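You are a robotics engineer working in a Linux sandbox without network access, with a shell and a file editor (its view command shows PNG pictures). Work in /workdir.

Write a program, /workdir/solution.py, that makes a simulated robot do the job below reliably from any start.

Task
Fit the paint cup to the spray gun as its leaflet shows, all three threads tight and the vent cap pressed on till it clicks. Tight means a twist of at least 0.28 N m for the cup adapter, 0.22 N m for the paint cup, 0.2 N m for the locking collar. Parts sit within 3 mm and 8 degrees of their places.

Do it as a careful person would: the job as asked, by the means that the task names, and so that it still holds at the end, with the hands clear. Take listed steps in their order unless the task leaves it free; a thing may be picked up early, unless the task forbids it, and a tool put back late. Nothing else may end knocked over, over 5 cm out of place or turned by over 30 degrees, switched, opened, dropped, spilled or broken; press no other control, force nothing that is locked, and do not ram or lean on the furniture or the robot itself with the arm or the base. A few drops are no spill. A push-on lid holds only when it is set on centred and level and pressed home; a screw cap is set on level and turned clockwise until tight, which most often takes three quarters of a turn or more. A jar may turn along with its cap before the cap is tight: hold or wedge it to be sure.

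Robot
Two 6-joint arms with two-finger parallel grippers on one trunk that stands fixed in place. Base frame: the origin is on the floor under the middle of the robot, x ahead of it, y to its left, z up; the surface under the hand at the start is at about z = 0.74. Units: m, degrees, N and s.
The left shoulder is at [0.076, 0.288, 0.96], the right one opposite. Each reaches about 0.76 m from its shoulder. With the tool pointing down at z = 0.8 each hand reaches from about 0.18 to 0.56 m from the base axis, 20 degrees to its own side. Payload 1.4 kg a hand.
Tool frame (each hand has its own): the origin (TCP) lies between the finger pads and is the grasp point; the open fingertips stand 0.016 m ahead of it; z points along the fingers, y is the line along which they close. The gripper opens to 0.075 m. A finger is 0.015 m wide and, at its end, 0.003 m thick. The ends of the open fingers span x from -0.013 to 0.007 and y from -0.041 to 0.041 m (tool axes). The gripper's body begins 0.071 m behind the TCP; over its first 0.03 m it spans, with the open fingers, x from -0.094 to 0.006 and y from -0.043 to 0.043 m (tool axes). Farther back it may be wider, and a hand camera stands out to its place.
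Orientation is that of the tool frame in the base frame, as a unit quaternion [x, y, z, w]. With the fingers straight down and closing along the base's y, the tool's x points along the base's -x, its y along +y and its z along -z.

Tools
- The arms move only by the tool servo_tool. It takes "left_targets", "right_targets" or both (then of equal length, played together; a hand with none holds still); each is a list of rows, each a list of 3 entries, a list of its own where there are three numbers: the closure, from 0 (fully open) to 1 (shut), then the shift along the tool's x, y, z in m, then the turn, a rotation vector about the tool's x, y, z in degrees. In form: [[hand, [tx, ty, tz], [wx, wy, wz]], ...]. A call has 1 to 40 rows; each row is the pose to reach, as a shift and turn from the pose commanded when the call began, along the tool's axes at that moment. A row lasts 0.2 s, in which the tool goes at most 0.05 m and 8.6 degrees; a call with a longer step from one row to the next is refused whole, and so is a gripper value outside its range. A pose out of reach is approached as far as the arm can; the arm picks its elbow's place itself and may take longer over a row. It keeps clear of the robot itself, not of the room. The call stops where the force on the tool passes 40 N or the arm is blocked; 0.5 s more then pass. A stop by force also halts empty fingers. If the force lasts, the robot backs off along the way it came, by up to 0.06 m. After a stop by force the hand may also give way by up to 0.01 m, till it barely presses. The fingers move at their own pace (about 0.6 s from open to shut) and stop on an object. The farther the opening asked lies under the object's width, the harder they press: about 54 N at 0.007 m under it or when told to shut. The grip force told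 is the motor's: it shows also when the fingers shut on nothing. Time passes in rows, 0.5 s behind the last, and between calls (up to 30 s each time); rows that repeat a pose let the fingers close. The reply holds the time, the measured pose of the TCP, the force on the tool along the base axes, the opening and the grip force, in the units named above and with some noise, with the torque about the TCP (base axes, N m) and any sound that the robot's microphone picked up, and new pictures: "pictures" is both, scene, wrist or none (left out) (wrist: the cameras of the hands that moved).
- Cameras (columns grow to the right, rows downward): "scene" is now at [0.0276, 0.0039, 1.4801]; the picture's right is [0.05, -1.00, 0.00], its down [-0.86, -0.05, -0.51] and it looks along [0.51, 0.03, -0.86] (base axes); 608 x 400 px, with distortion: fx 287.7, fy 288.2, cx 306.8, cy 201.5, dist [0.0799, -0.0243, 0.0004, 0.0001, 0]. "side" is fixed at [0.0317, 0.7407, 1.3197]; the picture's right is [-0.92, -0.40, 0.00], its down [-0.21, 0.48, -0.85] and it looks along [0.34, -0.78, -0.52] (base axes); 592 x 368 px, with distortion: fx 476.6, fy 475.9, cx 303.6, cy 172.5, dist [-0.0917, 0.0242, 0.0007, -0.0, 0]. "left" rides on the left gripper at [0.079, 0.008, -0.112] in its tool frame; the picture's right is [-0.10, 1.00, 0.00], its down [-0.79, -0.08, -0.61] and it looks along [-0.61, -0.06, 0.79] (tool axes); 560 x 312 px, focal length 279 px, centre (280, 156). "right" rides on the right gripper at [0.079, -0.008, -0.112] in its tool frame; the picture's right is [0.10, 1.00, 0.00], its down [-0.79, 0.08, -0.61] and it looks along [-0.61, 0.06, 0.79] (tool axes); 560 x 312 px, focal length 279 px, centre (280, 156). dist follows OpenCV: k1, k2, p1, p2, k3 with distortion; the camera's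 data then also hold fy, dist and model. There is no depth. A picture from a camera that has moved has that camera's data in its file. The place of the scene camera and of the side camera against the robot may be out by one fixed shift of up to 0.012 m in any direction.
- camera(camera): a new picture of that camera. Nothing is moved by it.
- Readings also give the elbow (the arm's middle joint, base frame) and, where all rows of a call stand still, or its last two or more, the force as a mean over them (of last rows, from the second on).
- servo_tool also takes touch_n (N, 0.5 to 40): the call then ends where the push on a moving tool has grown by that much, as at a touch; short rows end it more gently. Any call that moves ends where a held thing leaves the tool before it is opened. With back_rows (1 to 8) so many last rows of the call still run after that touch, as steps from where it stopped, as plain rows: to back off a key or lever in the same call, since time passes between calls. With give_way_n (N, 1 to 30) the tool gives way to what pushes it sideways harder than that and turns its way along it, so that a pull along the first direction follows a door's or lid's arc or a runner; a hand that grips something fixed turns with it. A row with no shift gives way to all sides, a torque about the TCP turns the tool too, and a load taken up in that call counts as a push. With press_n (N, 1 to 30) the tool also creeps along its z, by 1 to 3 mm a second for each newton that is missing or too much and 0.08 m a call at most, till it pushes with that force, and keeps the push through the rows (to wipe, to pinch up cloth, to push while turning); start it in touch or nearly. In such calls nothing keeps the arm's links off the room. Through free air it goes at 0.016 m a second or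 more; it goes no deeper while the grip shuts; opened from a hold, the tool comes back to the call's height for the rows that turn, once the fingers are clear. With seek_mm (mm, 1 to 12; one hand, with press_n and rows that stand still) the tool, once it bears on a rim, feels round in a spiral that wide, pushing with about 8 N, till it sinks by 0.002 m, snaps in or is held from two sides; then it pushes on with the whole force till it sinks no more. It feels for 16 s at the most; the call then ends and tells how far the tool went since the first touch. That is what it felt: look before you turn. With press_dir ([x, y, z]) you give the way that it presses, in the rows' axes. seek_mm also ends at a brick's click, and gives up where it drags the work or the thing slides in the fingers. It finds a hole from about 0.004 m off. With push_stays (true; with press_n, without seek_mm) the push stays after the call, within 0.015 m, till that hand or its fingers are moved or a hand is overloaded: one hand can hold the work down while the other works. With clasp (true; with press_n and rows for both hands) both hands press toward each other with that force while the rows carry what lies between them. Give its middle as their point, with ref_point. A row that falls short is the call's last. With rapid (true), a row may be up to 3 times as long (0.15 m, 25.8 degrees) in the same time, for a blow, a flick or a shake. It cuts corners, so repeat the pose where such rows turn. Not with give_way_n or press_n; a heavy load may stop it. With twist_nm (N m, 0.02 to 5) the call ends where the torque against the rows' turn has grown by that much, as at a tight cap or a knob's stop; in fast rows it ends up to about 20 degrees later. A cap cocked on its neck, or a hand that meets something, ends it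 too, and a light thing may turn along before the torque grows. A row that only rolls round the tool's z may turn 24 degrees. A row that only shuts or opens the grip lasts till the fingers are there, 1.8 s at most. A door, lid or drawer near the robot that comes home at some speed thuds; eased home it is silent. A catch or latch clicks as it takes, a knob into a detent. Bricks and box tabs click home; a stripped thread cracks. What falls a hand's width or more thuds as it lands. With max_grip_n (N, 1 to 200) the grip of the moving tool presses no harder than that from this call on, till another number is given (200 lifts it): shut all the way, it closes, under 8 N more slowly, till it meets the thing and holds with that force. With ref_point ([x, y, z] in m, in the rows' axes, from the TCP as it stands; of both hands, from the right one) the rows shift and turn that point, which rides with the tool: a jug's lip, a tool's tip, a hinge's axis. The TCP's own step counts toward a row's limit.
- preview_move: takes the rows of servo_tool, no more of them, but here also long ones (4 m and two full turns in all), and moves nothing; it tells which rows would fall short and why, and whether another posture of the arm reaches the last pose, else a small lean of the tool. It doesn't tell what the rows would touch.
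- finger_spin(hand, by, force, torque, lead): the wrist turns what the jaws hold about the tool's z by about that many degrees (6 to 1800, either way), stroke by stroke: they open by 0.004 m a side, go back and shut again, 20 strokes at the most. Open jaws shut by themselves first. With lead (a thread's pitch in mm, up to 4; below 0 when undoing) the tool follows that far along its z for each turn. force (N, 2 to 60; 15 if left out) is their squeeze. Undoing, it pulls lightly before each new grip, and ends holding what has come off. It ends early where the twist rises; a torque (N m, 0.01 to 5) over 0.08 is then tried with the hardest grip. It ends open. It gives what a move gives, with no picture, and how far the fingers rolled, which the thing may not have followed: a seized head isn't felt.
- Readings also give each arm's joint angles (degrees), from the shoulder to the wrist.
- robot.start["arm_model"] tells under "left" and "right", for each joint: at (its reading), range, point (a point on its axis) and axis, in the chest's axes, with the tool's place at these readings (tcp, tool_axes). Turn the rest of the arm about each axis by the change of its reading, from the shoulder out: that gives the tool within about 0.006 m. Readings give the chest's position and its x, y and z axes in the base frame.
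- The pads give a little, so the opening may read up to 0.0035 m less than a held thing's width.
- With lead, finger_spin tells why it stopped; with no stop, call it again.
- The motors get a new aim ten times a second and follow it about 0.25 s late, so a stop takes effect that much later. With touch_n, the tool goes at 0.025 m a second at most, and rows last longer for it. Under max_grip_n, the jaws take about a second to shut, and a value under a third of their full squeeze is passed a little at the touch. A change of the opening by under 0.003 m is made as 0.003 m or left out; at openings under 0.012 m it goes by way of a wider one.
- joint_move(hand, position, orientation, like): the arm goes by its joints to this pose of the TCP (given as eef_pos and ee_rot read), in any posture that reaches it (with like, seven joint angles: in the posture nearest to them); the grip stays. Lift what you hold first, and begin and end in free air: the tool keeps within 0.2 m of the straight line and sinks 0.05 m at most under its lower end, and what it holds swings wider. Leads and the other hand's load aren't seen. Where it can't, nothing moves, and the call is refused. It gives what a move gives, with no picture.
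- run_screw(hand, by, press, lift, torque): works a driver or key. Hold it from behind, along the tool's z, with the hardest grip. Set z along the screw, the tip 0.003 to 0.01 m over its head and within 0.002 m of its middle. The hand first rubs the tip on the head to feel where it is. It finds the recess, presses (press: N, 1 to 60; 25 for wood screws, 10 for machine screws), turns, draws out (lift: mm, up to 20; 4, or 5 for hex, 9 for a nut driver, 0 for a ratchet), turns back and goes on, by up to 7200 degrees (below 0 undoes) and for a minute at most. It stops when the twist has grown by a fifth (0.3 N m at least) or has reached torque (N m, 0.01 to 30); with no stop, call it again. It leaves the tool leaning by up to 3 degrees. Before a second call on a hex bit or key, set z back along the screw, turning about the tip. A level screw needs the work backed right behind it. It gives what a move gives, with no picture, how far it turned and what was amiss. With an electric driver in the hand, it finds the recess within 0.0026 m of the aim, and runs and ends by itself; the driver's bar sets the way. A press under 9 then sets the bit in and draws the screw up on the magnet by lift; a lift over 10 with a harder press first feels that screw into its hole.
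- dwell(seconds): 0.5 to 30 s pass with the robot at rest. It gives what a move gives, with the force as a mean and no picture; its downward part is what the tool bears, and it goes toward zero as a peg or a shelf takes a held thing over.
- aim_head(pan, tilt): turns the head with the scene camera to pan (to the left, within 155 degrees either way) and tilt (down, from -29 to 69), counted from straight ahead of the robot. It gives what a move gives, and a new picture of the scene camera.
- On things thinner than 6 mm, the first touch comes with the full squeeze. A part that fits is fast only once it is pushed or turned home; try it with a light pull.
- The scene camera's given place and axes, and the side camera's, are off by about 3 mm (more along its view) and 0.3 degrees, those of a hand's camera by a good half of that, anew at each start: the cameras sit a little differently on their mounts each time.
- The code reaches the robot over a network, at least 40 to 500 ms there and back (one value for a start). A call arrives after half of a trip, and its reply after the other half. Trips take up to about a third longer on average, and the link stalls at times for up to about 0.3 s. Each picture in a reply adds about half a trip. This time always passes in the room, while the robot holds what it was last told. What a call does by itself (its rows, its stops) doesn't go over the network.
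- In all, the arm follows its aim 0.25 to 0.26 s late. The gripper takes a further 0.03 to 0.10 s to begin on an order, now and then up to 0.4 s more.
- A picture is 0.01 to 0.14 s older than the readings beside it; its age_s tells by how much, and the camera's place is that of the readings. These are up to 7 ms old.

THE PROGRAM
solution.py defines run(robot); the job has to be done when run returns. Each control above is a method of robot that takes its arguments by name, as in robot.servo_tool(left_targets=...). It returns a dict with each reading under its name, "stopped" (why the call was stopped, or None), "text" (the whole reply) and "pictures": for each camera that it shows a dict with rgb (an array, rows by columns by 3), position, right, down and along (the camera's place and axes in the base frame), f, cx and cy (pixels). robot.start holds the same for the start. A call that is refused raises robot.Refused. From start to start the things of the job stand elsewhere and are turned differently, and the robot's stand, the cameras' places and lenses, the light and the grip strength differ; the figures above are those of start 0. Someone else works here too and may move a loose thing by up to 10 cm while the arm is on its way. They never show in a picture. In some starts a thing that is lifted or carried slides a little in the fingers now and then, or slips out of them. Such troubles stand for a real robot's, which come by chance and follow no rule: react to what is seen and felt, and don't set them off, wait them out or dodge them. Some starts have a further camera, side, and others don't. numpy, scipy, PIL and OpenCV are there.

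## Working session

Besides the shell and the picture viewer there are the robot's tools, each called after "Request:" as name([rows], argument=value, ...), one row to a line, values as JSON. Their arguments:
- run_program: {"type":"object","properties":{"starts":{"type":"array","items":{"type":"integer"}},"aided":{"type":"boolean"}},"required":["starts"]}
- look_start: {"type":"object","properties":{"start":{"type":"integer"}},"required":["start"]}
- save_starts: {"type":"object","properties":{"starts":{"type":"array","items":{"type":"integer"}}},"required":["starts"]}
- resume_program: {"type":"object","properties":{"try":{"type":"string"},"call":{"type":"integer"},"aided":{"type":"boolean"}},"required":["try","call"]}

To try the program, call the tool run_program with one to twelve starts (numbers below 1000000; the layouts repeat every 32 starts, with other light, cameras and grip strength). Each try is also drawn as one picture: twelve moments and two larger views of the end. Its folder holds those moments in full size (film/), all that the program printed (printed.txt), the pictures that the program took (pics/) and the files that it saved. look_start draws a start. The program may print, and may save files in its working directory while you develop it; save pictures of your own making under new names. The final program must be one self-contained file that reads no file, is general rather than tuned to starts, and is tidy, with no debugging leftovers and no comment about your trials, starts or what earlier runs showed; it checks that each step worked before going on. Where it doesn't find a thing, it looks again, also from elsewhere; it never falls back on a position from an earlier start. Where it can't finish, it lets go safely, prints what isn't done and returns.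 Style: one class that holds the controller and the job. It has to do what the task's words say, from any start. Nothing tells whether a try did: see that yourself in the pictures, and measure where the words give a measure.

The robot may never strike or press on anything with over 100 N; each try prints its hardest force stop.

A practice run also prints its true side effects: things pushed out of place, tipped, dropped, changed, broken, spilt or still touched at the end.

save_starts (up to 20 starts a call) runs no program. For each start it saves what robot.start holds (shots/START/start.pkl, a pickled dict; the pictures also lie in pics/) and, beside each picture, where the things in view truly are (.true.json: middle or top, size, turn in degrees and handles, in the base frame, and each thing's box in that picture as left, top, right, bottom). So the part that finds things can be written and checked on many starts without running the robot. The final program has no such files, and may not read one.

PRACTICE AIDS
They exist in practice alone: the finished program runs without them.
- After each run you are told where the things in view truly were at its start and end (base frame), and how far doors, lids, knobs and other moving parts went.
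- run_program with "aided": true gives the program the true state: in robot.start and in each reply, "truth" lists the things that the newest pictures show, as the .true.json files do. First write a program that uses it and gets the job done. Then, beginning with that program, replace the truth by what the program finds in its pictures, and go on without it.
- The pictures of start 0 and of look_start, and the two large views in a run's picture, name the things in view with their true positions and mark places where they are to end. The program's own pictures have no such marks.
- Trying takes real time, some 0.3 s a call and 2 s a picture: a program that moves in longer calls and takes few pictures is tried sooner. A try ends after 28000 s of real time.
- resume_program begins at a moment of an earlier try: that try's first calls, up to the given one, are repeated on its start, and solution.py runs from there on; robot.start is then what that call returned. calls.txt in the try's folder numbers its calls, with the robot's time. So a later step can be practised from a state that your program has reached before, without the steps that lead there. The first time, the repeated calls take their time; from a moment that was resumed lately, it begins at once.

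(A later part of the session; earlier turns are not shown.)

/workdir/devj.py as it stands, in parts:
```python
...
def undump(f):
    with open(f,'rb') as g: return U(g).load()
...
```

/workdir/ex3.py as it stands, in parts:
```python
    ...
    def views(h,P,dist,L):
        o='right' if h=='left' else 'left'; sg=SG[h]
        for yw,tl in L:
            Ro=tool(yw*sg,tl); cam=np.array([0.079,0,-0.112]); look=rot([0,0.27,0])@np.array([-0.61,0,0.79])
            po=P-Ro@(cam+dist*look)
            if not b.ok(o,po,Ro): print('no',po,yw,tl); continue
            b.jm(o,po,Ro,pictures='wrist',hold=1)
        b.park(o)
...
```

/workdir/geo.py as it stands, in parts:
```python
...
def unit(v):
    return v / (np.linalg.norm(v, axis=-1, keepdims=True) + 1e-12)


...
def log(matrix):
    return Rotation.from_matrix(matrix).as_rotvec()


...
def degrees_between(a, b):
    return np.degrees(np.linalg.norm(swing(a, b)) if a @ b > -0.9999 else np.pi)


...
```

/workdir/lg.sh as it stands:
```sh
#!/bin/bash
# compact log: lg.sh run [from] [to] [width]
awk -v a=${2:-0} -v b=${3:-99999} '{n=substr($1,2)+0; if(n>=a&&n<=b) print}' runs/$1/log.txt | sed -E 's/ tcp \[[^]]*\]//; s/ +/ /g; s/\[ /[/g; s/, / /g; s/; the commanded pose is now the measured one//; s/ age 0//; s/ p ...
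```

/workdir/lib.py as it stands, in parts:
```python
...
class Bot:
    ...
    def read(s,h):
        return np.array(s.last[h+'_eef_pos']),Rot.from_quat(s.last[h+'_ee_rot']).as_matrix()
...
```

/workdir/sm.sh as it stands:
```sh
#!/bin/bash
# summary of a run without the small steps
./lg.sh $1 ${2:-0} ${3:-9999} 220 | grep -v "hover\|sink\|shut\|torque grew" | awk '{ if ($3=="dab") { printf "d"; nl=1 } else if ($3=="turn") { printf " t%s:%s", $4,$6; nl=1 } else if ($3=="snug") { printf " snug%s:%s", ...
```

```bash
cd /workdir && cat q4.py; for r in 025_start225 025_start227 025_start240; do ./sm.sh $r 0 9999 150 | grep -E "T[0-9]|====" | cut -c1-400; done
```

```text
from devj import *
import glob,sys
for d in sorted(glob.glob(f'runs/{sys.argv[1]}_start*')):
    L=open(d+'/log.txt').read().split('\n'); vs=undump(d+'/views.pkl'); out=[]
    for name in ('cup adapter','paint cup','locking collar'):
        ns=[int(l.split()[0][1:]) for l in L if f'inspect {short(name)} ' in l and '[' in l]
        ys=[[v for v in vs if v.n<=n][-1].T[name] for n in ns]
        out.append(short(name)+' '+' '.join(f"{y['centre'][2]*1000:.0f}:{(ys[0]['yaw']-y['yaw']+180)%360-180:.0f}" for y in ys)+f" end {(ys[0]['yaw']-vs[-1].T[name]['yaw']+180)%360-180:.0f}" if ys else '')
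    print(d[5:],' | '.join(out))
[56 81] ==== sealing ring real 368
[134 250] ==== cup adapter real 613
 t200:0.06 t400:-0.00 t600:0.07 t800:0.04 t1000:0.05 t1079:-0.04 T2.8:0.08 T6.6:0.17 T10.2:0.19 T13.3:0.19 T16.6:0.30 T17.6:0.25 T20.2:0.27 T22.5:0.32 T23.5:0.37 T24.9:0.28 T26.9:0.39 T28.1:0.39 T29.5:0.45 T31.1:0.42 T32.5:0.37 T34.0:0.38 T35.5:0.37 T37.8:0.34 T38.9:0.30 T40.4:0.29 T42.9:0.27 T45.2:0.22 T48.6:0.30 T49.8:0.28 T51.3:0.31 T52.7:0.32 T54.0:0.42 T55.5:0.43 T56.9:0.42 T58.0:0.42 T59.6:0
[335 581] ==== plug filter real 1137
[387 671] ==== paint cup real 1265
 t200:0.05 t399:0.07 t599:0.01 t704:-0.14 T1.6:0.22 T4.3:0.20 T7.2:0.22 T10.2:0.29 T11.6:0.25 T14.2:0.30 T15.6:0.32 T17.3:0.30 T18.9:0.29 T20.8:0.29 T22.5:0.33 T23.6:0.46
[538 944] ==== cup liner real 1705
[591 1034] ==== paint strainer real 1849
[702 1213] ==== cup lid real 2189
[757 1307] ==== locking collar real 2356
 t199:0.06 t399:0.09 t599:0.03 t702:-0.15 T1.9:0.11 T5.6:0.16 T9.4:0.25 T11.8:0.25 T14.1:0.26 T16.5:0.26 T18.8:0.26 T20.9:0.35 T22.0:0.33 T23.3:0.47
[922 1602] ==== vent cap real 3022
[56 68] ==== sealing ring real 387
[110 176] ==== cup adapter real 532
 t199:0.01 t399:0.07 t599:0.03 t799:0.04 t999:0.02 t1078:-0.06 T2.9:0.07 T6.5:0.13 T10.4:0.17 T13.9:0.22 T16.4:0.17 T19.5:0.24 T22.0:0.29 T23.4:0.27 T25.1:0.29 T26.7:0.31 T27.8:0.36 T29.1:0.36 T30.7:0.38 T32.3:0.38 T33.7:0.34 T35.4:0.41 T36.5:0.38 T38.0:0.49
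[268 418] ==== plug filter real 887
[321 493] ==== paint cup real 989
 t154:0.07 t310:0.12 t464:0.07 t619:0.08 t698:-0.08 T2.1:0.13 T6.0:0.17 T9.7:0.22 T12.8:0.22 T16.0:0.27 T18.4:0.31 T20.5:0.28 T23.1:0.31 T24.7:0.35 T25.9:0.41 T27.3:0.43
[462 705] ==== cup liner real 1322
[618 900] ==== paint strainer real 1669
[673 981] ==== cup lid real 1792
[725 1056] ==== locking collar real 1926
 t125:0.06 t250:0.07 t374:0.06 t499:0.08 t624:0.06 t702:-0.16 T3.0:0.20 T6.1:0.26 T8.5:0.24 T11.3:0.23 T14.4:0.29 T16.2:0.30 T18.2:0.27 T20.8:0.29 T22.0:0.43
[876 1277] ==== vent cap real 2390
[56 76] ==== sealing ring real 372
[111 193] ==== cup adapter real 524
 t200:0.02 t400:0.04 t601:0.03 t801:0.03 t1001:0.04 t1080:-0.06 T2.9:0.08 T6.4:0.08 T10.2:0.15 T13.8:0.19 T16.9:0.21 T19.4:0.18 T22.4:0.26 T24.4:0.32 T25.8:0.33 T27.1:0.34 T28.4:0.37 T30.1:0.36 T31.4:0.40 T32.9:0.40 T34.5:0.39 T35.8:0.43 T37.2:0.46 T38.5:0.48 T40.1:0.45 T41.2:0.52
[285 499] ==== plug filter real 959
```

```bash
cd /workdir && ./sm.sh 025_start238 0 9999 170 | sed -n 1,75p | cut -c1-200
```

```text
[56 86] inlet [394.1 -47.1 862.7] sup 0.44 1304 {'left': array([-0.4 -0.  -0.5 -3.8 1.1 7.2]) 'right': array([-0.5 0.  -0.2 -3.2 -0.  0.1])}
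[56 86] spot collar 0.77 [-75.3 -139.4 -95.9] tilt 1 vs truth [-0.3 1.6 0.1] tilt 0
[56 86] spot lid 0.69 [84.5 -296.7 -102. ] tilt 1 vs truth [-0.5 1.3 -2. ] tilt 0
[56 86] spot strainer 0.78 [-124.8 -247.3 -104.6] tilt 2 vs truth [-0.8 1.7 1.4] tilt 0
[56 86] spot ring 0.59 [114.1 166.7 -116.6] tilt 40 vs truth [-1.9 0.7 -3.6] tilt 37
[56 86] spot cap 0.75 [-57.4 -337.4 -107.6] tilt 1 vs truth [-1.4 1.6 -0.6] tilt 0
[56 86] spot adapter 0.64 [-163.5 -116.3 -102.5] tilt 22 vs truth [0.5 -0.3 3.5] tilt 23
[56 86] spot filter 0.64 [-149.2 189.5 -100.1] tilt 2 vs truth [-0.2 -1.5 1.9] tilt 0
[56 86] spot liner 0.67 [49.8 118.6 -93.3] tilt 1 vs truth [-0.2 0.6 -1.3] tilt 0
[56 86] spot cup 0.55 [-138.7 343. -81.3] tilt 1 vs truth [-0.7 -1. 1.7] tilt 0
[56 86] ==== sealing ring real 388
[62 127] close ring 0.69 [115.8 164.3 -117.4] tilt 39 vs truth [-0.2 -1.7 -4.4] tilt 37
[62 127] plan ring left r 11 pitch 50 level 10.4 contact 6.5 play 20 cost 0.0/2.5 z [19.3 1. -98.1] 
[65 133] sight 0.58 sup 0.61 moved [1.2 1.3 0.5] own [100.5 -6.1 -145.5]
[73 145] grip own 0.55 0 1.7 vs truth [3.3 -0.2 -4.4] tilt 37
[76 151] grip own 0.48 0 1.2 vs truth [3.2 -2.4 -0.4] tilt 1
[84 165] line ring own 0.84 0 0.7 sup 0.60 0.64 at [-4.2 3.3 26.4] lean 0.2 gun [0.4 0.2] vs truth [0. 0.4 0.4] tilt 1
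d
[100 195] line ring own 0.72 0 1.2 sup 0.53 0.55 at [0.2 -0.2 1.4] lean 2.1 gun [0.2 -0.1] vs truth [-0.9 -1.2 0.4] tilt 2
[111 214] inspect ring 0.77 at [0.2 -0.3 0.1] lean 0.5 gun [0.1 0. ] vs truth [-0.8 -1.2 0.1] tilt 0
[111 214] ==== cup adapter real 554
[117 225] close adapter 0.69 [-166.7 -114. -103. ] tilt 23 vs truth [-2.7 1. 3. ] tilt 23
[117 225] gone filter 0.30
[117 225] plan adapter right r 13 pitch -40 level 12.0 contact 9.5 play 20 cost 1.3/3.2 z [-15. -40.7 -90.1] 
[120 234] sight 0.56 sup 0.67 moved [-1.9 -0.3 3.2] own [34.9 -17.7 -165.8]
[126 244] grip own 0.61 0 0.0 vs truth [-4.2 0.8 6.5] tilt 23
[129 250] grip own 0.30 0 1.6 vs truth [-1.9 1. 3.3] tilt 1
[137 262] line adapter own 0.79 0 0.0 sup 0.43 0.63 at [1.4 3.1 17.1] lean 0.3 gun [0.3 0.1] vs truth [0.6 3.1 1.1] tilt 1
dddddddddd
[158 301] line adapter own 0.76 0 0.0 sup 0.43 0.63 at [-0.1 1.4 12.1] lean 1.1 gun [0.2 -0. ] vs truth [0.1 6.6 2.1] tilt 1
dddddddddd
[179 339] line adapter own 0.81 0 0.0 sup 0.45 0.64 at [-1. 0.7 11.4] lean 0.3 gun [0.2 0. ] vs truth [1. 7.7 2.4] tilt 2
dddddddddd
[200 378] line adapter own 0.82 0 0.0 sup 0.43 0.64 at [-0.9 0.3 12.3] lean 0.3 gun [0.2 -0. ] vs truth [0.1 9.3 3.3] tilt 2
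dddddddddd
[221 417] line adapter own 0.76 0 0.0 sup 0.44 0.63 at [-0.9 0.2 11.8] lean 0.3 gun [0.3 -0. ] vs truth [0.3 10.1 3.8] tilt 1
dddddddddd
[242 456] line adapter own 0.78 0 1.6 sup 0.45 0.62 at [-1.2 -0.1 12.2] lean 0.3 gun [0.2 -0.1] vs truth [0.9 11.8 4.2] tilt 2
dddddddddd
[263 495] line adapter own 0.76 0 0.0 sup 0.52 0.60 at [-2.2 -2.1 11.8] lean 0.9 gun [0.1 -0. ] vs truth [1. 10.8 3.8] tilt 2
dddddddddd
[284 534] line adapter own 0.73 0 0.0 sup 0.48 0.61 at [-0.5 1. 12.4] lean 0.6 gun [0.3 -0. ] vs truth [1.6 13. 4.4] tilt 2
dddddddddd
[305 573] line adapter own 0.72 0 1.0 sup 0.49 0.61 at [-1.1 0.7 12.3] lean 0.8 gun [0.3 -0.1] vs truth [1.1 13.4 4.3] tilt 3
dddddddddd
[326 612] line adapter own 0.68 0 1.6 sup 0.50 0.64 at [-1.3 2.2 12.6] lean 0.6 gun [0.2 -0.1] vs truth [0.9 15.1 4.6] tilt 2
dddddddddd
[347 652] line adapter own 0.76 0 1.0 sup 0.47 0.63 at [-6.6 5.7 11.8] lean 2.2 gun [0.3 0.1] vs truth [-5. 21.5 4.8] tilt 4
[356 664] line adapter own 0.62 0 8.1 sup 0.47 0.49 at [-2. 2.5 -6.1] lean 2.6 gun [0. -0.1] vs truth [-0.4 23.4 -10.2] tilt 4
[367 684] inspect adapter 0.27 at [1. -10.4 -9.7] lean 33.6 gun [0. -0.] vs truth [5.6 23.1 3.1] tilt 90
[373 696] spot adapter NONE 2
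[382 709] spot adapter 0.23 [-131.3 345.3 -96.7] tilt 27 vs truth [-132.3 383.3 -102.7] tilt 90
[390 738] close adapter 0.10 [-129.8 356.8 -98.9] tilt 104 vs truth [-130.8 394.8 -104.9] tilt 90
[416 778] spot adapter 0.28 [-123.1 -214. -95.9] tilt 30 vs truth [-124.1 -176. -101.9] tilt 90
[422 811] close adapter 0.25 [-120.3 -217. -101.5] tilt 123 vs truth [-121.3 -179. -107.5] tilt 90
[474 903] spot adapter 0.23 [-131.4 -232.2 -98. ] tilt 26 vs truth [-132.4 -194.2 -104. ] tilt 90
[480 942] close adapter 0.25 [-129.6 -233. -98.3] tilt 38 vs truth [-130.6 -195. -104.3] tilt 90
[480 942] gone cap 0.38
[480 942] gone adapter 0.20
[480 942] plan adapter right r 13 pitch 50 level 19.0 contact 4.0 play 20 cost 3.0/6.0 z [4.6 20.8 -97.7] 
[483 951] sight 0.01 sup 0.25 moved [-0.7 -1.1 -0.5] own [31.5 94.9 -141. ]
[483 951] SETBACK the cup adapter is no longer where it was
[489 961] close adapter 0.02 [-140.3 -230.9 -99.6] tilt 155 vs truth [-141.3 -192.9 -105.6] tilt 90
[498 975] spot adapter 0.29 [-53.2 -212.3 -101.2] tilt 40 vs truth [-54.2 -174.3 -107.2] tilt 90
[504 996] close adapter 0.29 [-52.4 -219.4 -96.4] tilt 121 vs truth [-53.4 -181.4 -102.4] tilt 90
[532 1039] spot adapter 0.29 [-62.1 -224.5 -98.2] tilt 27 vs truth [-63.1 -186.5 -104.2] tilt 90
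[538 1060] close adapter 0.29 [-60.5 -216.8 -99.6] tilt 44 vs truth [-61.5 -178.8 -105.6] tilt 90
[538 1060] gone adapter 0.25
[538 1060] plan adapter right r 13 pitch 20 level 10.0 contact 10.0 play 20 cost 0.1/1.3 z [-39.8 -9. -91.3] 
[541 1070] sight 0.16 sup 0.25 moved [-0.9 -6.2 -1.5] own [23.7 6.6 -178.7]
[541 1070] SETBACK the cup adapter is no longer where it was
[547 1080] close adapter 0.29 [-47.9 -219.4 -98.2] tilt 117 vs truth [-48.9 -181.4 -104.2] tilt 90
[556 1096] spot adapter 0.28 [-51.8 -211.8 -99.7] tilt 29 vs truth [-52.8 -173.8 -105.7] tilt 90
[562 1117] close adapter 0.29 [-53.1 -213.1 -100.9] tilt 79 vs truth [-54.1 -175.1 -106.9] tilt 90
[590 1161] spot adapter 0.27 [-63.5 -221. -98. ] tilt 33 vs truth [-64.5 -183. -104. ] tilt 90
```

```bash
cd /workdir && cat > q7.py <<'E'
from devj import *
import glob,sys
# per fitting: pitch, rounds, angle between watching views, own-view angle
rows=[]
for d in sorted(sum((glob.glob(f'runs/{r}_start*') for r in sys.argv[1:]),[])):
    L=open(d+'/log.txt').read().split('\n'); vs=undump(d+'/views.pkl'); cur=None
    for l in L:
        w=l.split()
        if len(w)>3 and w[2]=='plan':
            cur=dict(run=d[5:],name=w[3],hand=w[4],pitch=int(w[8]),ang=[],dabs=0,own=[]); rows.append(cur)
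        elif len(w)>3 and w[2]=='line' and cur:
            n=int(w[0][1:]); v=[v for v in vs if v.n<=n][-3:]; t=v[-1].held[v[-1].camera]
            if t is None: continue
            r=[unit(x.eye-t.origin) for x in v]; cur['ang'].append(round(degrees_between(r[0],r[1])))
        elif len(w)>3 and w[2]=='dab' and cur: cur['dabs']+=1
rows=[r for r in rows if r['ang']]
for r in sorted(rows,key=lambda r:r['pitch']):
    if r['pitch']<=0 or len(r['ang'])>3 or min(r['ang'])<30: print(r['run'],r['name'],r['hand'],r['pitch'],'dabs',r['dabs'],r['ang'])
import collections
for lo,hi in ((-99,-1),(0,9),(10,19),(20,29),(30,39),(40,99)):
    s=[r for r in rows if lo<=r['pitch']<=hi]
    if s: print(lo,hi,len(s),'rounds %.2f'%np.mean([len(r['ang']) for r in s]),'dabs %.1f'%np.mean([r['dabs'] for r in s]),'min ang',np.percentile([min(r['ang']) for r in s],[0,10,50]))
E
python q7.py 023 025
```

```text
025_start227 ring left -50 dabs 1 [81, 83]
023_start9 strainer right -45 dabs 1 [67, 82, 81]
023_start0 ring left -40 dabs 13 [0, 20, 8]
025_start232 liner left -40 dabs 2 [0, 47]
025_start232 collar right -40 dabs 6 [59, 66, 66, 79, 71, 79]
025_start238 adapter right -40 dabs 100 [0, 0, 0, 0, 0, 0, 0, 0, 0, 0, 0, 0]
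023_start18 cap right -35 dabs 2 [47, 59]
025_start227 liner left -35 dabs 6 [35, 58, 26, 51, 12, 48, 48]
025_start234 collar left -35 dabs 6 [0, 0, 21, 33, 32]
025_start225 strainer left -25 dabs 8 [0, 0, 0, 52, 37, 36]
025_start240 filter left -10 dabs 21 [0, 0, 0, 0, 0, 0, 0, 15]
023_start26 adapter left -5 dabs 1 [76, 71]
023_start31 adapter left -5 dabs 1 [85, 85]
023_start31 filter left -5 dabs 3 [66, 82]
023_start9 ring left -5 dabs 7 [0, 0]
023_start9 adapter left -5 dabs 3 [1, 0]
025_start227 adapter left -5 dabs 1 [50, 43]
025_start231 adapter left -5 dabs 11 [73, 74, 62]
025_start237 adapter left -5 dabs 5 [58, 74]
025_start240 adapter left -5 dabs 1 [50, 59]
025_start250 adapter left -5 dabs 2 [82, 73]
023_start26 ring left 0 dabs 1 [81, 83]
023_start26 filter left 0 dabs 1 [79, 70]
025_start225 ring left 0 dabs 1 [71, 58]
025_start225 adapter left 0 dabs 2 [71, 58]
025_start225 filter left 0 dabs 1 [67, 83]
025_start230 ring left 0 dabs 1 [55, 90]
025_start230 adapter left 0 dabs 2 [79, 82]
025_start231 ring left 0 dabs 2 [67, 83]
025_start231 filter left 0 dabs 1 [78, 71]
025_start232 ring left 0 dabs 1 [80, 48]
025_start232 adapter left 0 dabs 1 [71, 83]
025_start234 ring left 0 dabs 11 [58, 81, 81]
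025_start234 adapter left 0 dabs 1 [58, 81]
025_start234 filter left 0 dabs 1 [73, 73]
025_start237 ring left 0 dabs 11 [58, 77, 73]
025_start240 ring left 0 dabs 1 [54, 81]
025_start250 ring left 0 dabs 1 [58, 80]
025_start250 filter left 0 dabs 1 [58, 78]
023_start9 cup left 15 dabs 27 [50, 82, 81, 82]
025_start231 liner left 15 dabs 6 [67, 81, 81, 81, 81]
025_start237 cup left 15 dabs 24 [58, 81, 82, 82]
023_start31 collar left 20 dabs 2 [50, 84, 84, 83]
023_start4 cup left 20 dabs 31 [70, 70, 70, 69, 81]
025_start231 collar left 20 dabs 2 [58, 80, 81, 81]
025_start234 liner left 20 dabs 6 [59, 82, 81, 82, 81]
023_start23 collar left 25 dabs 51 [33, 71, 71, 71, 71, 71, 71, 83]
023_start9 collar right 25 dabs 2 [47, 79, 70, 79]
025_start230 collar left 25 dabs 6 [60, 81, 81, 81, 81]
023_start0 cup left 30 dabs 21 [50, 70, 70, 70]
023_start0 collar right 35 dabs 3 [46, 72, 81, 69]
023_start15 collar left 35 dabs 3 [50, 81, 83, 81]
023_start4 collar right 35 dabs 9 [43, 56, 56, 68, 68]
023_start5 collar left 35 dabs 3 [45, 72, 82, 73]
025_start226 collar left 35 dabs 2 [47, 61, 69, 61]
023_start12 collar left 40 dabs 21 [39, 71, 56, 71]
025_start225 collar left 45 dabs 4 [59, 85, 85, 85]
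023_start0 liner left 50 dabs 26 [60, 68, 73, 66, 79, 67, 60, 70, 68, 59, 47]
023_start12 strainer right 50 dabs 4 [42, 48, 23, 48]
023_start21 strainer right 55 dabs 24 [46, 60, 57, 63, 57, 60]
023_start5 strainer right 55 dabs 13 [45, 54, 67, 58, 68, 50]
-99 -1 21 rounds 3.67 dabs 9.6 min ang [ 0.  0. 47.]
0 9 18 rounds 2.11 dabs 2.3 min ang [48.  54.7 58. ]
10 19 21 rounds 2.52 dabs 5.9 min ang [34. 44. 57.]
20 29 37 rounds 2.62 dabs 4.6 min ang [33. 46. 57.]
30 39 26 rounds 2.62 dabs 4.3 min ang [35.  43.5 50. ]
40 99 79 rounds 2.39 dabs 3.0 min ang [23.  42.8 55. ]
```

```bash
cd /workdir && ./sm.sh 025_start240 285 640 200 | cut -c1-220 | head -70; grep -h "grip own" runs/02[35]*/log.txt | awk '$6>4' | sed -E 's/ +/ /g' | cut -c1-120
```

```text
[285 499] inspect adapter 0.62 at [-0. 0.3 0. ] lean 1.4 gun [0.2 -0. ] vs truth [0.4 -0.7 0. ] tilt 0
[285 499] ==== plug filter real 959
[291 509] close filter 0.73 [48.2 29.4 -102.9] tilt 1 vs truth [-2.8 0.4 -0.9] tilt 0
[291 509] plan filter left r 6 pitch -10 level 20.0 contact 9.0 play 20 cost 0.6/1.9 z [-18.2 0.8 -98.3] 
[294 517] sight 0.57 sup 0.59 moved [-2.5 -2.4 -1.5] own [54.7 -24.8 -182.5]
[303 529] grip own 0.45 0 2.1 vs truth [-3. 0.2 -2. ] tilt 1
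[306 535] grip own 0.52 16 4.0 vs truth [-1. -1.5 -0.9] tilt 1
[314 546] line filter own 0.74 0 0.7 sup 0.59 0.46 at [-2.8 -4.9 25.2] lean 19.2 gun [0.3 0. ] vs truth [-2.9 -3. -0.5] tilt 1
[316 549] > left hand out of reach approached as far as the arm can: row 6 (row 6: the arm would meet the other arm; short by 0.001 m and 4.0 degrees)
[325 563] line filter own 0.72 0 1.6 sup 0.57 0.48 at [-1.3 -2.4 24.8] lean 16.4 gun [0.3 0.1] vs truth [-2.6 -3. -0.7] tilt 5
[327 566] > left hand out of reach approached as far as the arm can: row 8 (row 8: the arm would meet the other arm; short by 0.002 m and 4.0 degrees)
[336 580] line filter own 0.70 0 0.0 sup 0.53 0.52 at [2.2 -1.1 24.6] lean 12.0 gun [0.3 0.1] vs truth [0.4 -2.4 0.3] tilt 10
[338 583] > left hand out of reach approached as far as the arm can: row 4 (row 4: the arm would meet the other arm; short by 0.003 m and 4.0 degrees)
[347 597] line filter own 0.72 0 0.0 sup 0.53 0.51 at [2.3 -1.7 24.3] lean 12.6 gun [0.3 0.1] vs truth [0.5 -2.8 0. ] tilt 10
[349 600] > left hand out of reach approached as far as the arm can: row 4 (row 4: the arm would meet the other arm; short by 0.003 m and 4.0 degrees)
[358 614] line filter own 0.69 8 1.3 sup 0.53 0.49 at [3.6 -0. 24.1] lean 4.0 gun [0.3 0.2] vs truth [0.7 -2.5 0. ] tilt 11
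[359 616] > left hand out of reach approached as far as the arm can: row 4 (row 4: the arm would meet the other arm; short by 0.003 m and 1.0 degrees)
dddddddddd
[378 654] PREVIEW right hand would fall short: row 6 7 8 (row 6: the arm would meet the other arm; short by 0.011 m and 3.0 degrees; no clear posture reaches the last pose from here; it does with the 
[379 654] PREVIEW right hand would fall short: row 3 4 5 6 7 8 (row 3: the arm would meet the other arm; short by 0.012 m and 5.0 degrees; no clear posture reaches the last pose from here; it does wit
[380 654] PREVIEW right hand would fall short: row 7 8 (row 7: the arm would meet the other arm; short by 0.013 m and 3.0 degrees; no clear posture reaches the last pose from here; it does with the to
[385 661] line filter own 0.74 0 0.0 sup 0.52 0.46 at [1.2 2.6 14.3] lean 1.3 gun [0.5 0.2] vs truth [5.5 -3.5 -1.7] tilt 15
[389 667] > left hand out of reach approached as far as the arm can: row 3 (row 3: the arm would meet the other arm; short by 0.003 m and 0.0 degrees)
dddddddddd
[405 700] > stopped in row 18 (left hand): the arm was blocked (arm near the other arm)
[408 703] PREVIEW right hand would fall short: row 2 3 4 (row 2: the arm would meet the other arm; short by 0.007 m and 2.0 degrees; no clear posture reaches the last pose from here; it does with the 
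[409 705] > right hand out of reach approached as far as the arm can: row 2 (row 2: the arm would meet the other arm; short by 0.006 m and 2.0 degrees)
[412 709] line filter own 0.76 0 7.3 sup 0.48 0.49 at [-1.4 0.4 11.1] lean 2.3 gun [0.6 0.1] vs truth [4.6 -3.7 -8.9] tilt 14
d
[421 722] PREVIEW right hand would fall short: row 3 4 (row 3: the arm would meet the other arm; short by 0.003 m and 1.0 degrees; no clear posture reaches the last pose from here; it does with the to
[422 722] PREVIEW right hand would fall short: row 3 4 (row 3: the arm would meet the other arm; short by 0.003 m and 1.0 degrees; no clear posture reaches the last pose from here; it does with the to
[423 722] PREVIEW right hand would fall short: row 3 4 (row 3: the arm would meet the other arm; short by 0.003 m and 1.0 degrees; no clear posture reaches the last pose from here; it does with the to
[424 722] PREVIEW right hand would fall short: row 2 3 4 5 6 7 8 9 10 (row 2: the arm would meet the other arm; short by 0.006 m and 1.0 degrees; another posture of the arm reaches the last pose)
[425 724] > right hand out of reach approached as far as the arm can: row 2 (row 2: the arm would meet the other arm; short by 0.005 m and 1.0 degrees)
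[427 727] PREVIEW right hand would fall short: row 2 3 4 5 6 7 8 9 10 (row 2: the arm would meet the other arm; short by 0.008 m and 2.0 degrees; another posture of the arm reaches the last pose)
[428 728] > right hand out of reach approached as far as the arm can: row 2 (row 2: the arm would meet the other arm; short by 0.008 m and 2.0 degrees)
[430 730] PREVIEW right hand would fall short: row 2 3 4 5 6 7 8 9 10 (row 2: the arm would meet the other arm; short by 0.007 m and 2.0 degrees; another posture of the arm reaches the last pose)
[431 732] > right hand out of reach approached as far as the arm can: row 2 (row 2: the arm would meet the other arm; short by 0.007 m and 2.0 degrees)
[439 743] line filter own 0.71 0 0.0 sup 0.47 0.49 at [-0.2 -0.3 2.3] lean 1.3 gun [0.1 0.1] vs truth [3.1 -4.3 -10.7] tilt 12
[450 761] inspect filter 0.15 at [0.2 -0. -2. ] lean 0.4 gun [0.8 0.2] vs truth [19.6 19.1 134. ] tilt 90
[456 771] spot filter NONE 2
[465 783] spot filter 0.13 [87.2 65. -103.5] tilt 50 vs truth [106.2 84. -1.5] tilt 90
[491 833] spot filter 0.23 [-161.2 -228.4 -109.2] tilt 38 vs truth [-142.2 -209.4 -7.2] tilt 90
[497 859] close filter 0.23 [-160.2 -228.8 -109.9] tilt 38 vs truth [-141.2 -209.8 -7.9] tilt 90
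[549 941] spot filter 0.24 [-160.2 -229.3 -109. ] tilt 39 vs truth [-141.2 -210.3 -7. ] tilt 90
[555 969] close filter 0.22 [-160.6 -228.8 -110.3] tilt 39 vs truth [-141.6 -209.8 -8.3] tilt 90
[555 969] plan filter left r 6 pitch 70 level 24.1 contact 6.5 play 20 cost 1.1/4.0 z [-54.8 -21.2 -80.9] 
[560 981] sight 0.12 sup 0.32 moved [0.1 -0.5 1.3] own [-115.8 -69.6 -96. ]
[560 981] SETBACK the plug filter is no longer where it was
[568 997] close filter 0.24 [-159.6 -228.3 -110.1] tilt 35 vs truth [-140.6 -209.3 -8.1] tilt 90
[577 1011] spot filter 0.24 [-160.8 -229.6 -107.5] tilt 42 vs truth [-141.8 -210.6 -5.5] tilt 90
[583 1028] close filter 0.25 [-160.8 -232. -107.4] tilt 43 vs truth [-141.8 -213. -5.4] tilt 90
[611 1068] spot filter 0.22 [-160.6 -229.7 -107. ] tilt 47 vs truth [-141.6 -210.7 -5. ] tilt 90
[617 1097] close filter 0.25 [-160.2 -229.3 -109.5] tilt 38 vs truth [-141.2 -210.3 -7.5] tilt 90

[1166 1957] grip own 0.40 8 2.3 vs truth [-0.7 2. -2.7] tilt 32 age 0
[1252 1962] grip own 0.38 8 0.7 vs truth [5.7 7.4 5.1] tilt 1 age 0
[968 1784] grip own 0.48 8 1.5 vs truth [ 1.7 2. -2. ] tilt 1 age 0
[314 570] grip own 0.53 16 3.8 vs truth [-6.4 -3. 0.1] tilt 91 age 0
[588 866] grip own 0.51 8 2.9 vs truth [-0.2 -1.5 0.7] tilt 0 age 0
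[756 1104] grip own 0.53 8 2.6 vs truth [-6.8 -3.3 4.8] tilt 13 age 0
[306 535] grip own 0.52 16 4.0 vs truth [-1. -1.5 -0.9] tilt 1 age 0
[894 1500] grip own 0.60 8 5.2 vs truth [-3.3 -2.3 -3.6] tilt 89 age 0
```

```bash
cd /workdir && cat q3.py; grep -c "other arm" runs/025*/log.txt; grep -h "other arm" runs/025_start2{25,26,27,30,31,32,34,35,37,38,50}/log.txt | cut -c1-170
```

```text
from devj import *
import glob,sys
def gap(r,h,pose=None):
    q=readings(r,h)[0] if pose is None else inverse(SIDE[h],*pose)
    b=arm_balls(SIDE[h],q,r[h+'_grip_width']); far=arm_balls(SIDE[OTHER[h]],readings(r,OTHER[h])[0],r[OTHER[h]+'_grip_width'])
    some=np.r_[0:len(HAND_BALLS)-8:4,len(HAND_BALLS)-8:len(BALL_RADII)]
    g=np.linalg.norm(b[some,None]-far[some],axis=-1)-BALL_RADII[some]-BALL_RADII[some][:,None]; i,j=np.unravel_index(g.argmin(),g.shape)
    return g.min(),some[i]-len(HAND_BALLS),some[j]-len(HAND_BALLS)
for f in sorted(glob.glob(f'runs/{sys.argv[1]}_start*/calls.pkl')):
    C=pickle.load(open(f,'rb')); ok=[]
    for n,(c,k,r,aim) in enumerate(C):
        if c=='preview' or 'left_eef_pos' not in r: continue
        if 'other arm' in r['text']:
            h='left' if 'left hand out' in r['text'] else 'right'; g=gap(r,h); print(f[5:-10],n+1,h,'%.0f'%(g[0]*1000),g[1:],r['text'][r['text'].index('other arm')-30:][:70])
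        else: ok.append((round(gap(r,'left')[0]*1000),)+gap(r,'left')[1:])
    print(f,'least ok',sorted(set((int(a),int(b),int(c)) for a,b,c in ok))[:8])
runs/025_start225/log.txt:7
runs/025_start226/log.txt:0
runs/025_start227/log.txt:33
runs/025_start230/log.txt:0
runs/025_start231/log.txt:3
runs/025_start232/log.txt:8
runs/025_start234/log.txt:7
runs/025_start235/log.txt:0
runs/025_start237/log.txt:0
runs/025_start238/log.txt:0
runs/025_start240/log.txt:21
runs/025_start250/log.txt:8
[626 1093]    > left hand out of reach, approached as far as the arm can: row 1 (row 1: the arm would meet the other arm; short by 0.005 m and 1.0 degrees)
[653 1133]    PREVIEW right hand would fall short: row 3, 4 (row 3: the arm would meet the other arm; short by 0.004 m and 0.0 degrees; no clear posture reaches the last 
[654 1133]    PREVIEW right hand would fall short: row 3, 4 (row 3: the arm would meet the other arm; short by 0.004 m and 0.0 degrees; no clear posture reaches the last 
[655 1133]    PREVIEW right hand would fall short: row 3, 4 (row 3: the arm would meet the other arm; short by 0.004 m and 0.0 degrees; no clear posture reaches the last 
[668 1160]    PREVIEW right hand would fall short: row 11, 12, 13 (row 11: the arm would meet the other arm; short by 0.007 m and 0.0 degrees; no clear posture reaches th
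[669 1160]    PREVIEW right hand would fall short: row 11, 12 (row 11: the arm would meet the other arm; short by 0.004 m and 1.0 degrees; no clear posture reaches the la
[670 1160]    PREVIEW right hand would fall short: row 9, 10, 11, 12 (row 9: the arm would meet the other arm; short by 0.006 m and 0.0 degrees; no clear posture reaches 
[485 751]    > stopped in row 16 (left hand): the arm was blocked (arm near the other arm); the commanded pose is now the measured one
[488 754]    PREVIEW right hand would fall short: row 2 (row 2: the arm would meet the other arm; short by 0.015 m and 2.0 degrees; another posture of the arm reaches the
[489 756]    > right hand out of reach, approached as far as the arm can: row 2 (row 2: the arm would meet the other arm; short by 0.016 m and 2.0 degrees)
[491 758]    PREVIEW right hand would fall short: row 1 (row 1: the arm would meet the other arm; short by 0.003 m and 1.0 degrees; another posture of the arm reaches the
[492 759]    > right hand out of reach, approached as far as the arm can: row 1 (row 1: the arm would meet the other arm; short by 0.004 m and 1.0 degrees)
[513 784]    PREVIEW right hand would fall short: row 16 (row 16: the arm would meet the other arm; short by 0.006 m and 1.0 degrees; no clear posture reaches the last po
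[514 784]    PREVIEW right hand would fall short: row 16 (row 16: the arm would meet the other arm; short by 0.004 m and 1.0 degrees; no clear posture reaches the last po
[515 784]    PREVIEW right hand would fall short: row 15, 16 (row 15: the arm would meet the other arm; short by 0.005 m and 1.0 degrees; no clear posture reaches the las
[526 798]    PREVIEW right hand would fall short: row 6, 7, 8, 9, 10, 11, 12, 13 (row 6: the arm would meet the other arm; short by 0.012 m and 4.0 degrees; no clear post
[527 798]    PREVIEW right hand would fall short: row 7, 8, 9, 10, 11, 12, 13 (row 7: the arm would meet the other arm; short by 0.005 m and 2.0 degrees; no clear posture
[528 798]    PREVIEW right hand would fall short: row 9, 10, 11, 12, 13 (row 9: the arm would meet the other arm; short by 0.007 m and 2.0 degrees; no clear posture reach
[529 798]    PREVIEW right hand would fall short: row 3, 4, 5, 6, 7, 8, 9, 10, 11, 12, 13, 14, 15, 16, 17, 18, 19, 20, 21 (row 3: the arm would meet the other arm; short 
[530 798]    PREVIEW right hand would fall short: row 3, 4, 5, 6, 7, 8, 9, 10, 11, 12, 13, 14, 15, 16, 17, 18, 19, 20, 21 (row 3: the arm would meet the other arm; short 
[531 798]    PREVIEW right hand would fall short: row 5, 6, 7, 8, 9, 10, 11, 12, 13, 14, 15, 16, 17, 18, 19, 20, 21 (row 5: the arm would meet the other arm; short by 0.0
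[532 798]    PREVIEW right hand would fall short: row 6, 7, 8, 9 (row 6: the arm would meet the other arm; short by 0.005 m and 2.0 degrees; another posture of the arm re
[533 798]    PREVIEW right hand would fall short: row 6, 7, 8, 9, 10, 11, 12 (row 6: the arm would meet the other arm; short by 0.004 m and 1.0 degrees; another posture o
[534 798]    PREVIEW right hand would fall short: row 5, 6, 7, 8, 9, 10, 11, 12, 13 (row 5: the arm would meet the other arm; short by 0.005 m and 1.0 degrees; another po
[538 802]    PREVIEW right hand would fall short: row 3, 4, 5, 6, 7, 8, 9, 10, 11, 12, 13, 14, 15, 16, 17 (row 3: the arm would meet the other arm; short by 0.016 m and 2
[539 802]    PREVIEW right hand would fall short: row 3, 4, 5, 6, 7, 8, 9, 10, 11, 12, 13, 14, 15, 16, 17 (row 3: the arm would meet the other arm; short by 0.023 m and 2
[540 802]    PREVIEW right hand would fall short: row 3, 4, 5, 6, 7, 8, 9, 10, 11, 12, 13, 14, 15, 16, 17 (row 3: the arm would meet the other arm; short by 0.009 m and 1
[556 827]    PREVIEW right hand would fall short: row 13, 14, 15, 16 (row 13: the arm would meet the other arm; short by 0.006 m and 2.0 degrees; no clear posture reaches
[557 827]    PREVIEW right hand would fall short: row 20, 21 (row 20: the arm would meet the other arm; short by 0.004 m and 1.0 degrees; no clear posture reaches the las
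[558 827]    PREVIEW right hand would fall short: row 17, 18, 19 (row 17: the arm would meet the other arm; short by 0.011 m and 2.0 degrees; no clear posture reaches the
[559 827]    PREVIEW right hand would fall short: row 12, 13, 14, 15, 16 (row 12: the arm would meet the other arm; short by 0.016 m and 3.0 degrees; another posture of t
[563 833]    PREVIEW right hand would fall short: row 5 (row 5: the arm would meet the other arm; short by 0.003 m and 4.0 degrees; no clear posture reaches the last pose
[564 833]    PREVIEW right hand would fall short: row 5 (row 5: the arm would meet the other arm; short by 0.003 m and 4.0 degrees; no clear posture reaches the last pose
[565 833]    PREVIEW right hand would fall short: row 5 (row 5: the arm would meet the other arm; short by 0.003 m and 4.0 degrees; no clear posture reaches the last pose
[585 856]    PREVIEW right hand would fall short: row 16 (row 16: the arm would meet the other arm; short by 0.004 m and 1.0 degrees; another posture of the arm reaches t
[586 856]    PREVIEW right hand would fall short: row 16 (row 16: the arm would meet the other arm; short by 0.004 m and 1.0 degrees; another posture of the arm reaches t
[597 873]    PREVIEW right hand would fall short: row 3, 4, 5, 6, 7, 8, 9 (row 3: the arm would meet the other arm; short by 0.003 m and 7.0 degrees; no clear posture rea
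[598 873]    PREVIEW right hand would fall short: row 3, 4, 5, 6, 7, 8, 9 (row 3: the arm would meet the other arm; short by 0.003 m and 7.0 degrees; no clear posture rea
[599 873]    PREVIEW right hand would fall short: row 3, 4, 5, 6, 7, 8, 9 (row 3: the arm would meet the other arm; short by 0.003 m and 7.0 degrees; no clear posture rea
[603 878]    PREVIEW right hand would fall short: row 15, 16 (row 15: the arm would meet the other arm; short by 0.006 m and 1.0 degrees; another posture of the arm reach
[160 333]    PREVIEW right hand would fall short: row 33, 34 (row 33: the arm would meet the other arm; short by 0.006 m and 1.0 degrees; no clear posture reaches the las
[161 333]    PREVIEW right hand would fall short: row 31, 32, 33 (row 31: the arm would meet the other arm; short by 0.012 m and 3.0 degrees; no clear posture reaches the
[162 333]    PREVIEW right hand would fall short: row 37, 38, 39 (row 37: the arm would meet the other arm; short by 0.005 m and 1.0 degrees; no clear posture reaches the
[97 159]    PREVIEW right hand would fall short: row 4, 5, 6, 7, 8, 9 (row 4: the arm would meet the other arm; short by 0.004 m and 0.0 degrees; another posture of the a
[591 871]    > stopped in row 16 (left hand): the arm was blocked (arm near the other arm); the commanded pose is now the measured one
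[594 874]    PREVIEW right hand would fall short: row 2, 3, 4 (row 2: the arm would meet the other arm; short by 0.005 m and 2.0 degrees; no clear posture reaches the las
[595 876]    > right hand out of reach, approached as far as the arm can: row 2 (row 2: the arm would meet the other arm; short by 0.005 m and 2.0 degrees)
[610 896]    PREVIEW right hand would fall short: row 4, 5 (row 4: the arm would meet the other arm; short by 0.01 m and 1.0 degrees; no clear posture reaches the last po
[611 896]    PREVIEW right hand would fall short: row 4, 5 (row 4: the arm would meet the other arm; short by 0.01 m and 1.0 degrees; no clear posture reaches the last po
[612 896]    PREVIEW right hand would fall short: row 4, 5 (row 4: the arm would meet the other arm; short by 0.01 m and 1.0 degrees; no clear posture reaches the last po
[622 908]    > left hand out of reach, approached as far as the arm can: row 1 (row 1: the arm would meet the other arm; short by 0.009 m and 0.0 degrees)
[867 1488]    PREVIEW right hand would fall short: row 5, 6 (row 5: the arm would meet the other arm; short by 0.009 m and 2.0 degrees; no clear posture reaches the last 
[868 1488]    PREVIEW right hand would fall short: row 5, 6 (row 5: the arm would meet the other arm; short by 0.009 m and 2.0 degrees; no clear posture reaches the last 
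[869 1488]    PREVIEW right hand would fall short: row 5, 6 (row 5: the arm would meet the other arm; short by 0.009 m and 2.0 degrees; no clear posture reaches the last 
[873 1492]    PREVIEW right hand would fall short: row 5, 6, 7 (row 5: the arm would meet the other arm; short by 0.01 m and 3.0 degrees; no clear posture reaches the las
[874 1492]    PREVIEW right hand would fall short: row 5, 6, 7 (row 5: the arm would meet the other arm; short by 0.01 m and 3.0 degrees; no clear posture reaches the las
[875 1492]    PREVIEW right hand would fall short: row 5, 6, 7 (row 5: the arm would meet the other arm; short by 0.01 m and 3.0 degrees; no clear posture reaches the las
[918 1555]    > left hand out of reach, approached as far as the arm can: row 2 (row 2: the arm would meet the other arm; short by 0.012 m and 0.0 degrees)
[137 244]    PREVIEW right hand would fall short: row 20 (row 20: the arm would meet the other arm; short by 0.004 m and 1.0 degrees; no clear posture reaches the last po
[138 244]    PREVIEW right hand would fall short: row 20 (row 20: the arm would meet the other arm; short by 0.004 m and 1.0 degrees; no clear posture reaches the last po
[139 244]    PREVIEW right hand would fall short: row 20 (row 20: the arm would meet the other arm; short by 0.004 m and 1.0 degrees; no clear posture reaches the last po
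[141 248]    > stopped in row 16 (left hand): the arm was blocked (arm near the other arm); the commanded pose is now the measured one
[143 251]    PREVIEW right hand would fall short: row 2, 3, 4 (row 2: the arm would meet the other arm; short by 0.007 m and 2.0 degrees; no clear posture reaches the las
[144 252]    > right hand out of reach, approached as far as the arm can: row 2 (row 2: the arm would meet the other arm; short by 0.005 m and 1.0 degrees)
[146 255]    PREVIEW right hand would fall short: row 1, 2, 3, 4 (row 1: the arm would meet the other arm; short by 0.004 m and 1.0 degrees; no clear posture reaches the 
[147 256]    > right hand out of reach, approached as far as the arm can: row 1 (row 1: the arm would meet the other arm; short by 0.004 m and 1.0 degrees)
```

```bash
cd /workdir && grep -H "SETBACK" runs/025*/log.txt | cut -c6-140 | grep -v "238\|240"; grep -H "END real\|CAPPED" runs/025*/log.txt | cut -c6-100; grep -h "close " runs/02[35]*/log.txt | awk '{print $5, $4}' | sort -n | head -60 | tr '\n' ';'
```

```text
025_start225/log.txt:[65 130] SETBACK the sealing ring is no longer where it was
025_start230/log.txt:[406 690] SETBACK the paint cup has slid in the fingers
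025_start230/log.txt:[665 1136] SETBACK the paint strainer slipped out of the fingers
025_start230/log.txt:[740 1261] SETBACK the cup lid slipped out of the fingers
025_start230/log.txt:[757 1289] SETBACK the cup lid slipped out of the fingers
025_start225/log.txt:[1000 1744] END real 3252
025_start226/log.txt:[976 1549] END real 2755
025_start227/log.txt:[948 1379] END real 2563
025_start230/log.txt:[1076 1829] END real 3240
025_start231/log.txt:[1080 2077] END real 3625
025_start232/log.txt:[1025 1498] END real 2734
025_start234/log.txt:[1089 1850] END real 3407
025_start235/log.txt:[1004 1463] END real 2598
025_start237/log.txt:[1052 1691] END real 3007
025_start238/log.txt:[841 1746] CAPPED
025_start238/log.txt:[841 1746] END real 2593
025_start240/log.txt:[1128 2091] CAPPED
025_start240/log.txt:[1128 2091] END real 2929
025_start250/log.txt:[989 1651] END real 3058
0.02 adapter;0.05 adapter;0.05 lid;0.06 liner;0.08 ring;0.09 lid;0.10 adapter;0.11 filter;0.11 ring;0.12 strainer;0.15 strainer;0.16 filter;0.19 cup;0.20 adapter;0.21 adapter;0.21 filter;0.22 filter;0.23 filter;0.23 filter;0.23 filter;0.24 filter;0.24 filter;0.24 filter;0.24 filter;0.24 filter;0.25 adapter;0.25 adapter;0.25 adapter;0.25 filter;0.25 filter;0.25 filter;0.26 adapter;0.26 filter;0.26 filter;0.27 adapter;0.27 adapter;0.27 adapter;0.27 adapter;0.27 filter;0.27 filter;0.28 filter;0.29 adapter;0.29 adapter;0.29 adapter;0.29 adapter;0.29 adapter;0.29 adapter;0.30 adapter;0.31 adapter;0.40 cup;0.41 filter;0.43 filter;0.44 liner;0.45 filter;0.46 liner;0.48 liner;0.49 cup;0.49 cup;0.49 filter;0.50 liner;
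```

```bash
cd /workdir && python q3.py 025 | awk '{print $1,$2,$3,$4,$5,$6,$7,$8,$9,$10,$11,$12,$13,$14,$15,$16}' | cut -c1-170; ./sm.sh 025_start225 56 110 170 | head -24
```

```text
025_start225 626 left 61 (np.int64(0), np.int64(-29)) row 1: the arm would meet the other arm; short
runs/025_start225/calls.pkl least ok [(42, 1, -29), (43, 1, -29), (45, 1, -29), (46, 1, -29), (48,
runs/025_start226/calls.pkl least ok [(51, -41, 0), (51, -33, 0), (52, -41, 0), (52, -33, 0), (53,
025_start227 485 right 70 (np.int64(-29), np.int64(0)) arm was blocked (arm near the other arm); the commanded
025_start227 489 right 70 (np.int64(-29), np.int64(0)) row 2: the arm would meet the other arm; short
025_start227 492 right 70 (np.int64(-29), np.int64(0)) row 1: the arm would meet the other arm; short
runs/025_start227/calls.pkl least ok [(45, -13, -29), (50, -9, -29), (53, -29, -81), (53, 4, -29), (54,
runs/025_start230/calls.pkl least ok [(49, -4, -29), (49, 3, -29), (50, -33, 2), (50, 3, -29), (51,
runs/025_start231/calls.pkl least ok [(53, 0, -29), (54, 0, -29), (55, -29, -29), (55, 0, -29), (57,
025_start232 591 right 68 (np.int64(-29), np.int64(0)) arm was blocked (arm near the other arm); the commanded
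025_start232 595 right 67 (np.int64(-29), np.int64(0)) row 2: the arm would meet the other arm; short
025_start232 622 left 62 (np.int64(0), np.int64(-29)) row 1: the arm would meet the other arm; short
runs/025_start232/calls.pkl least ok [(36, -33, -29), (51, 3, -29), (52, 3, -29), (53, -4, -29), (54,
025_start234 918 left 61 (np.int64(0), np.int64(-29)) row 2: the arm would meet the other arm; short
runs/025_start234/calls.pkl least ok [(49, 3, -29), (50, 3, -29), (51, -33, -117), (51, 3, -29), (52,
runs/025_start235/calls.pkl least ok [(47, 2, -29), (48, 2, -29), (49, 2, -29), (50, 1, -29), (50,
runs/025_start237/calls.pkl least ok [(40, -33, -29), (42, -13, -29), (52, 3, -29), (53, 3, -29), (54,
runs/025_start238/calls.pkl least ok [(58, -41, -13), (63, -33, 1), (64, -33, 1), (65, -101, -13), (65,
025_start240 316 left 55 (np.int64(0), np.int64(-29)) row 6: the arm would meet the other arm; short
025_start240 327 left 64 (np.int64(0), np.int64(-29)) row 8: the arm would meet the other arm; short
025_start240 338 left 63 (np.int64(0), np.int64(-29)) row 4: the arm would meet the other arm; short
025_start240 349 left 63 (np.int64(0), np.int64(-29)) row 4: the arm would meet the other arm; short
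025_start240 359 left 63 (np.int64(0), np.int64(-29)) row 4: the arm would meet the other arm; short
025_start240 389 left 68 (np.int64(0), np.int64(-29)) row 3: the arm would meet the other arm; short
025_start240 405 right 66 (np.int64(-29), np.int64(0)) arm was blocked (arm near the other arm); the commanded
025_start240 409 right 66 (np.int64(-29), np.int64(0)) row 2: the arm would meet the other arm; short
025_start240 425 right 63 (np.int64(-29), np.int64(0)) row 2: the arm would meet the other arm; short
025_start240 428 right 63 (np.int64(-29), np.int64(0)) row 2: the arm would meet the other arm; short
025_start240 431 right 63 (np.int64(-29), np.int64(0)) row 2: the arm would meet the other arm; short
runs/025_start240/calls.pkl least ok [(53, 0, -29), (54, 0, -29), (55, 0, -29), (56, 0, -29), (56,
025_start250 141 right 68 (np.int64(-29), np.int64(0)) arm was blocked (arm near the other arm); the commanded
025_start250 144 right 66 (np.int64(-29), np.int64(0)) row 2: the arm would meet the other arm; short
025_start250 147 right 66 (np.int64(-29), np.int64(0)) row 1: the arm would meet the other arm; short
runs/025_start250/calls.pkl least ok [(43, -29, -29), (54, 2, -29), (55, -33, -117), (55, 2, -29), (56,
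[56 81] inlet [345.6 103.8 860.1] sup 0.55 1409 {'left': array([-0.7 -0.  -0.5 -1.  -2.  1.8]) 'right': array([-0.6 0.5 -0.5 -0.5 -1.6 0.1])}
[56 81] spot collar 0.75 [-125.1 -273.6 -92.1] tilt 1 vs truth [-2.1 -0.6 3.9] tilt 0
[56 81] spot lid 0.78 [105.7 -108.7 -100.5] tilt 1 vs truth [-3.3 -0.7 -0.5] tilt 0
[56 81] spot strainer 0.86 [-149.7 -57.8 -102.2] tilt 1 vs truth [-1.7 0.2 3.8] tilt 0
[56 81] spot ring 0.71 [-87.3 322.8 -103.5] tilt 3 vs truth [-3.3 -6.2 6.5] tilt 0
[56 81] spot cap 0.74 [-123.7 -204.4 -104.3] tilt 2 vs truth [-1.7 -0.4 2.7] tilt 0
[56 81] spot adapter 0.67 [102.7 148. -103.2] tilt 1 vs truth [-2.3 -1. -2.2] tilt 0
[56 81] spot filter 0.73 [10.5 227. -103.7] tilt 0 vs truth [-1.5 -1. -1.7] tilt 0
[56 81] spot liner 0.77 [-85.4 85.1 -90.1] tilt 1 vs truth [-1.4 0.1 1.9] tilt 0
[56 81] spot cup 0.66 [71.1 -8.2 -84.6] tilt 1 vs truth [-1.9 -0.2 -1.6] tilt 0
[56 81] ==== sealing ring real 368
[62 120] close ring 0.93 [-84.4 328.2 -111.6] tilt 0 vs truth [-0.4 -0.8 -1.6] tilt 0
[62 120] plan ring left r 11 pitch 0 level 8.7 contact 5.0 play 20 cost 0.0/2.1 z [-0.4 0.7 -100. ] 
[65 130] sight 0.03 sup 0.51 moved [2.8 -0.1 0.3] own [37.4 -73. -163. ]
[65 130] SETBACK the sealing ring is no longer where it was
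[71 139] close ring 0.11 [-75.4 325.5 -100.3] tilt 57 vs truth [31.6 82.5 9.7] tilt 0
[80 152] spot ring 0.85 [-108.9 241.8 -109.7] tilt 2 vs truth [-1.9 -1.2 0.3] tilt 0
[86 161] close ring 0.90 [-108. 242.8 -111. ] tilt 2 vs truth [-1. -0.2 -1. ] tilt 0
[86 161] plan ring left r 11 pitch 0 level 8.7 contact 5.0 play 20 cost 0.1/2.1 z [-2.7 0.9 -100. ] 
[89 168] sight 0.75 sup 0.82 moved [0.9 -0.8 0.6] own [30.3 75.5 -160.1]
[96 178] grip own 0.56 0 2.1 vs truth [-0.1 -2.7 1.8] tilt 0
[99 184] grip own 0.55 0 1.2 vs truth [-1.4 -0.2 0.1] tilt 0
[107 202] line ring own 0.99 0 0.0 sup 0.53 0.66 at [0.9 -0.4 26.9] lean 1.6 gun [-0. 0.3] vs truth [-0. -0.2 -0.1] tilt 0
d
```

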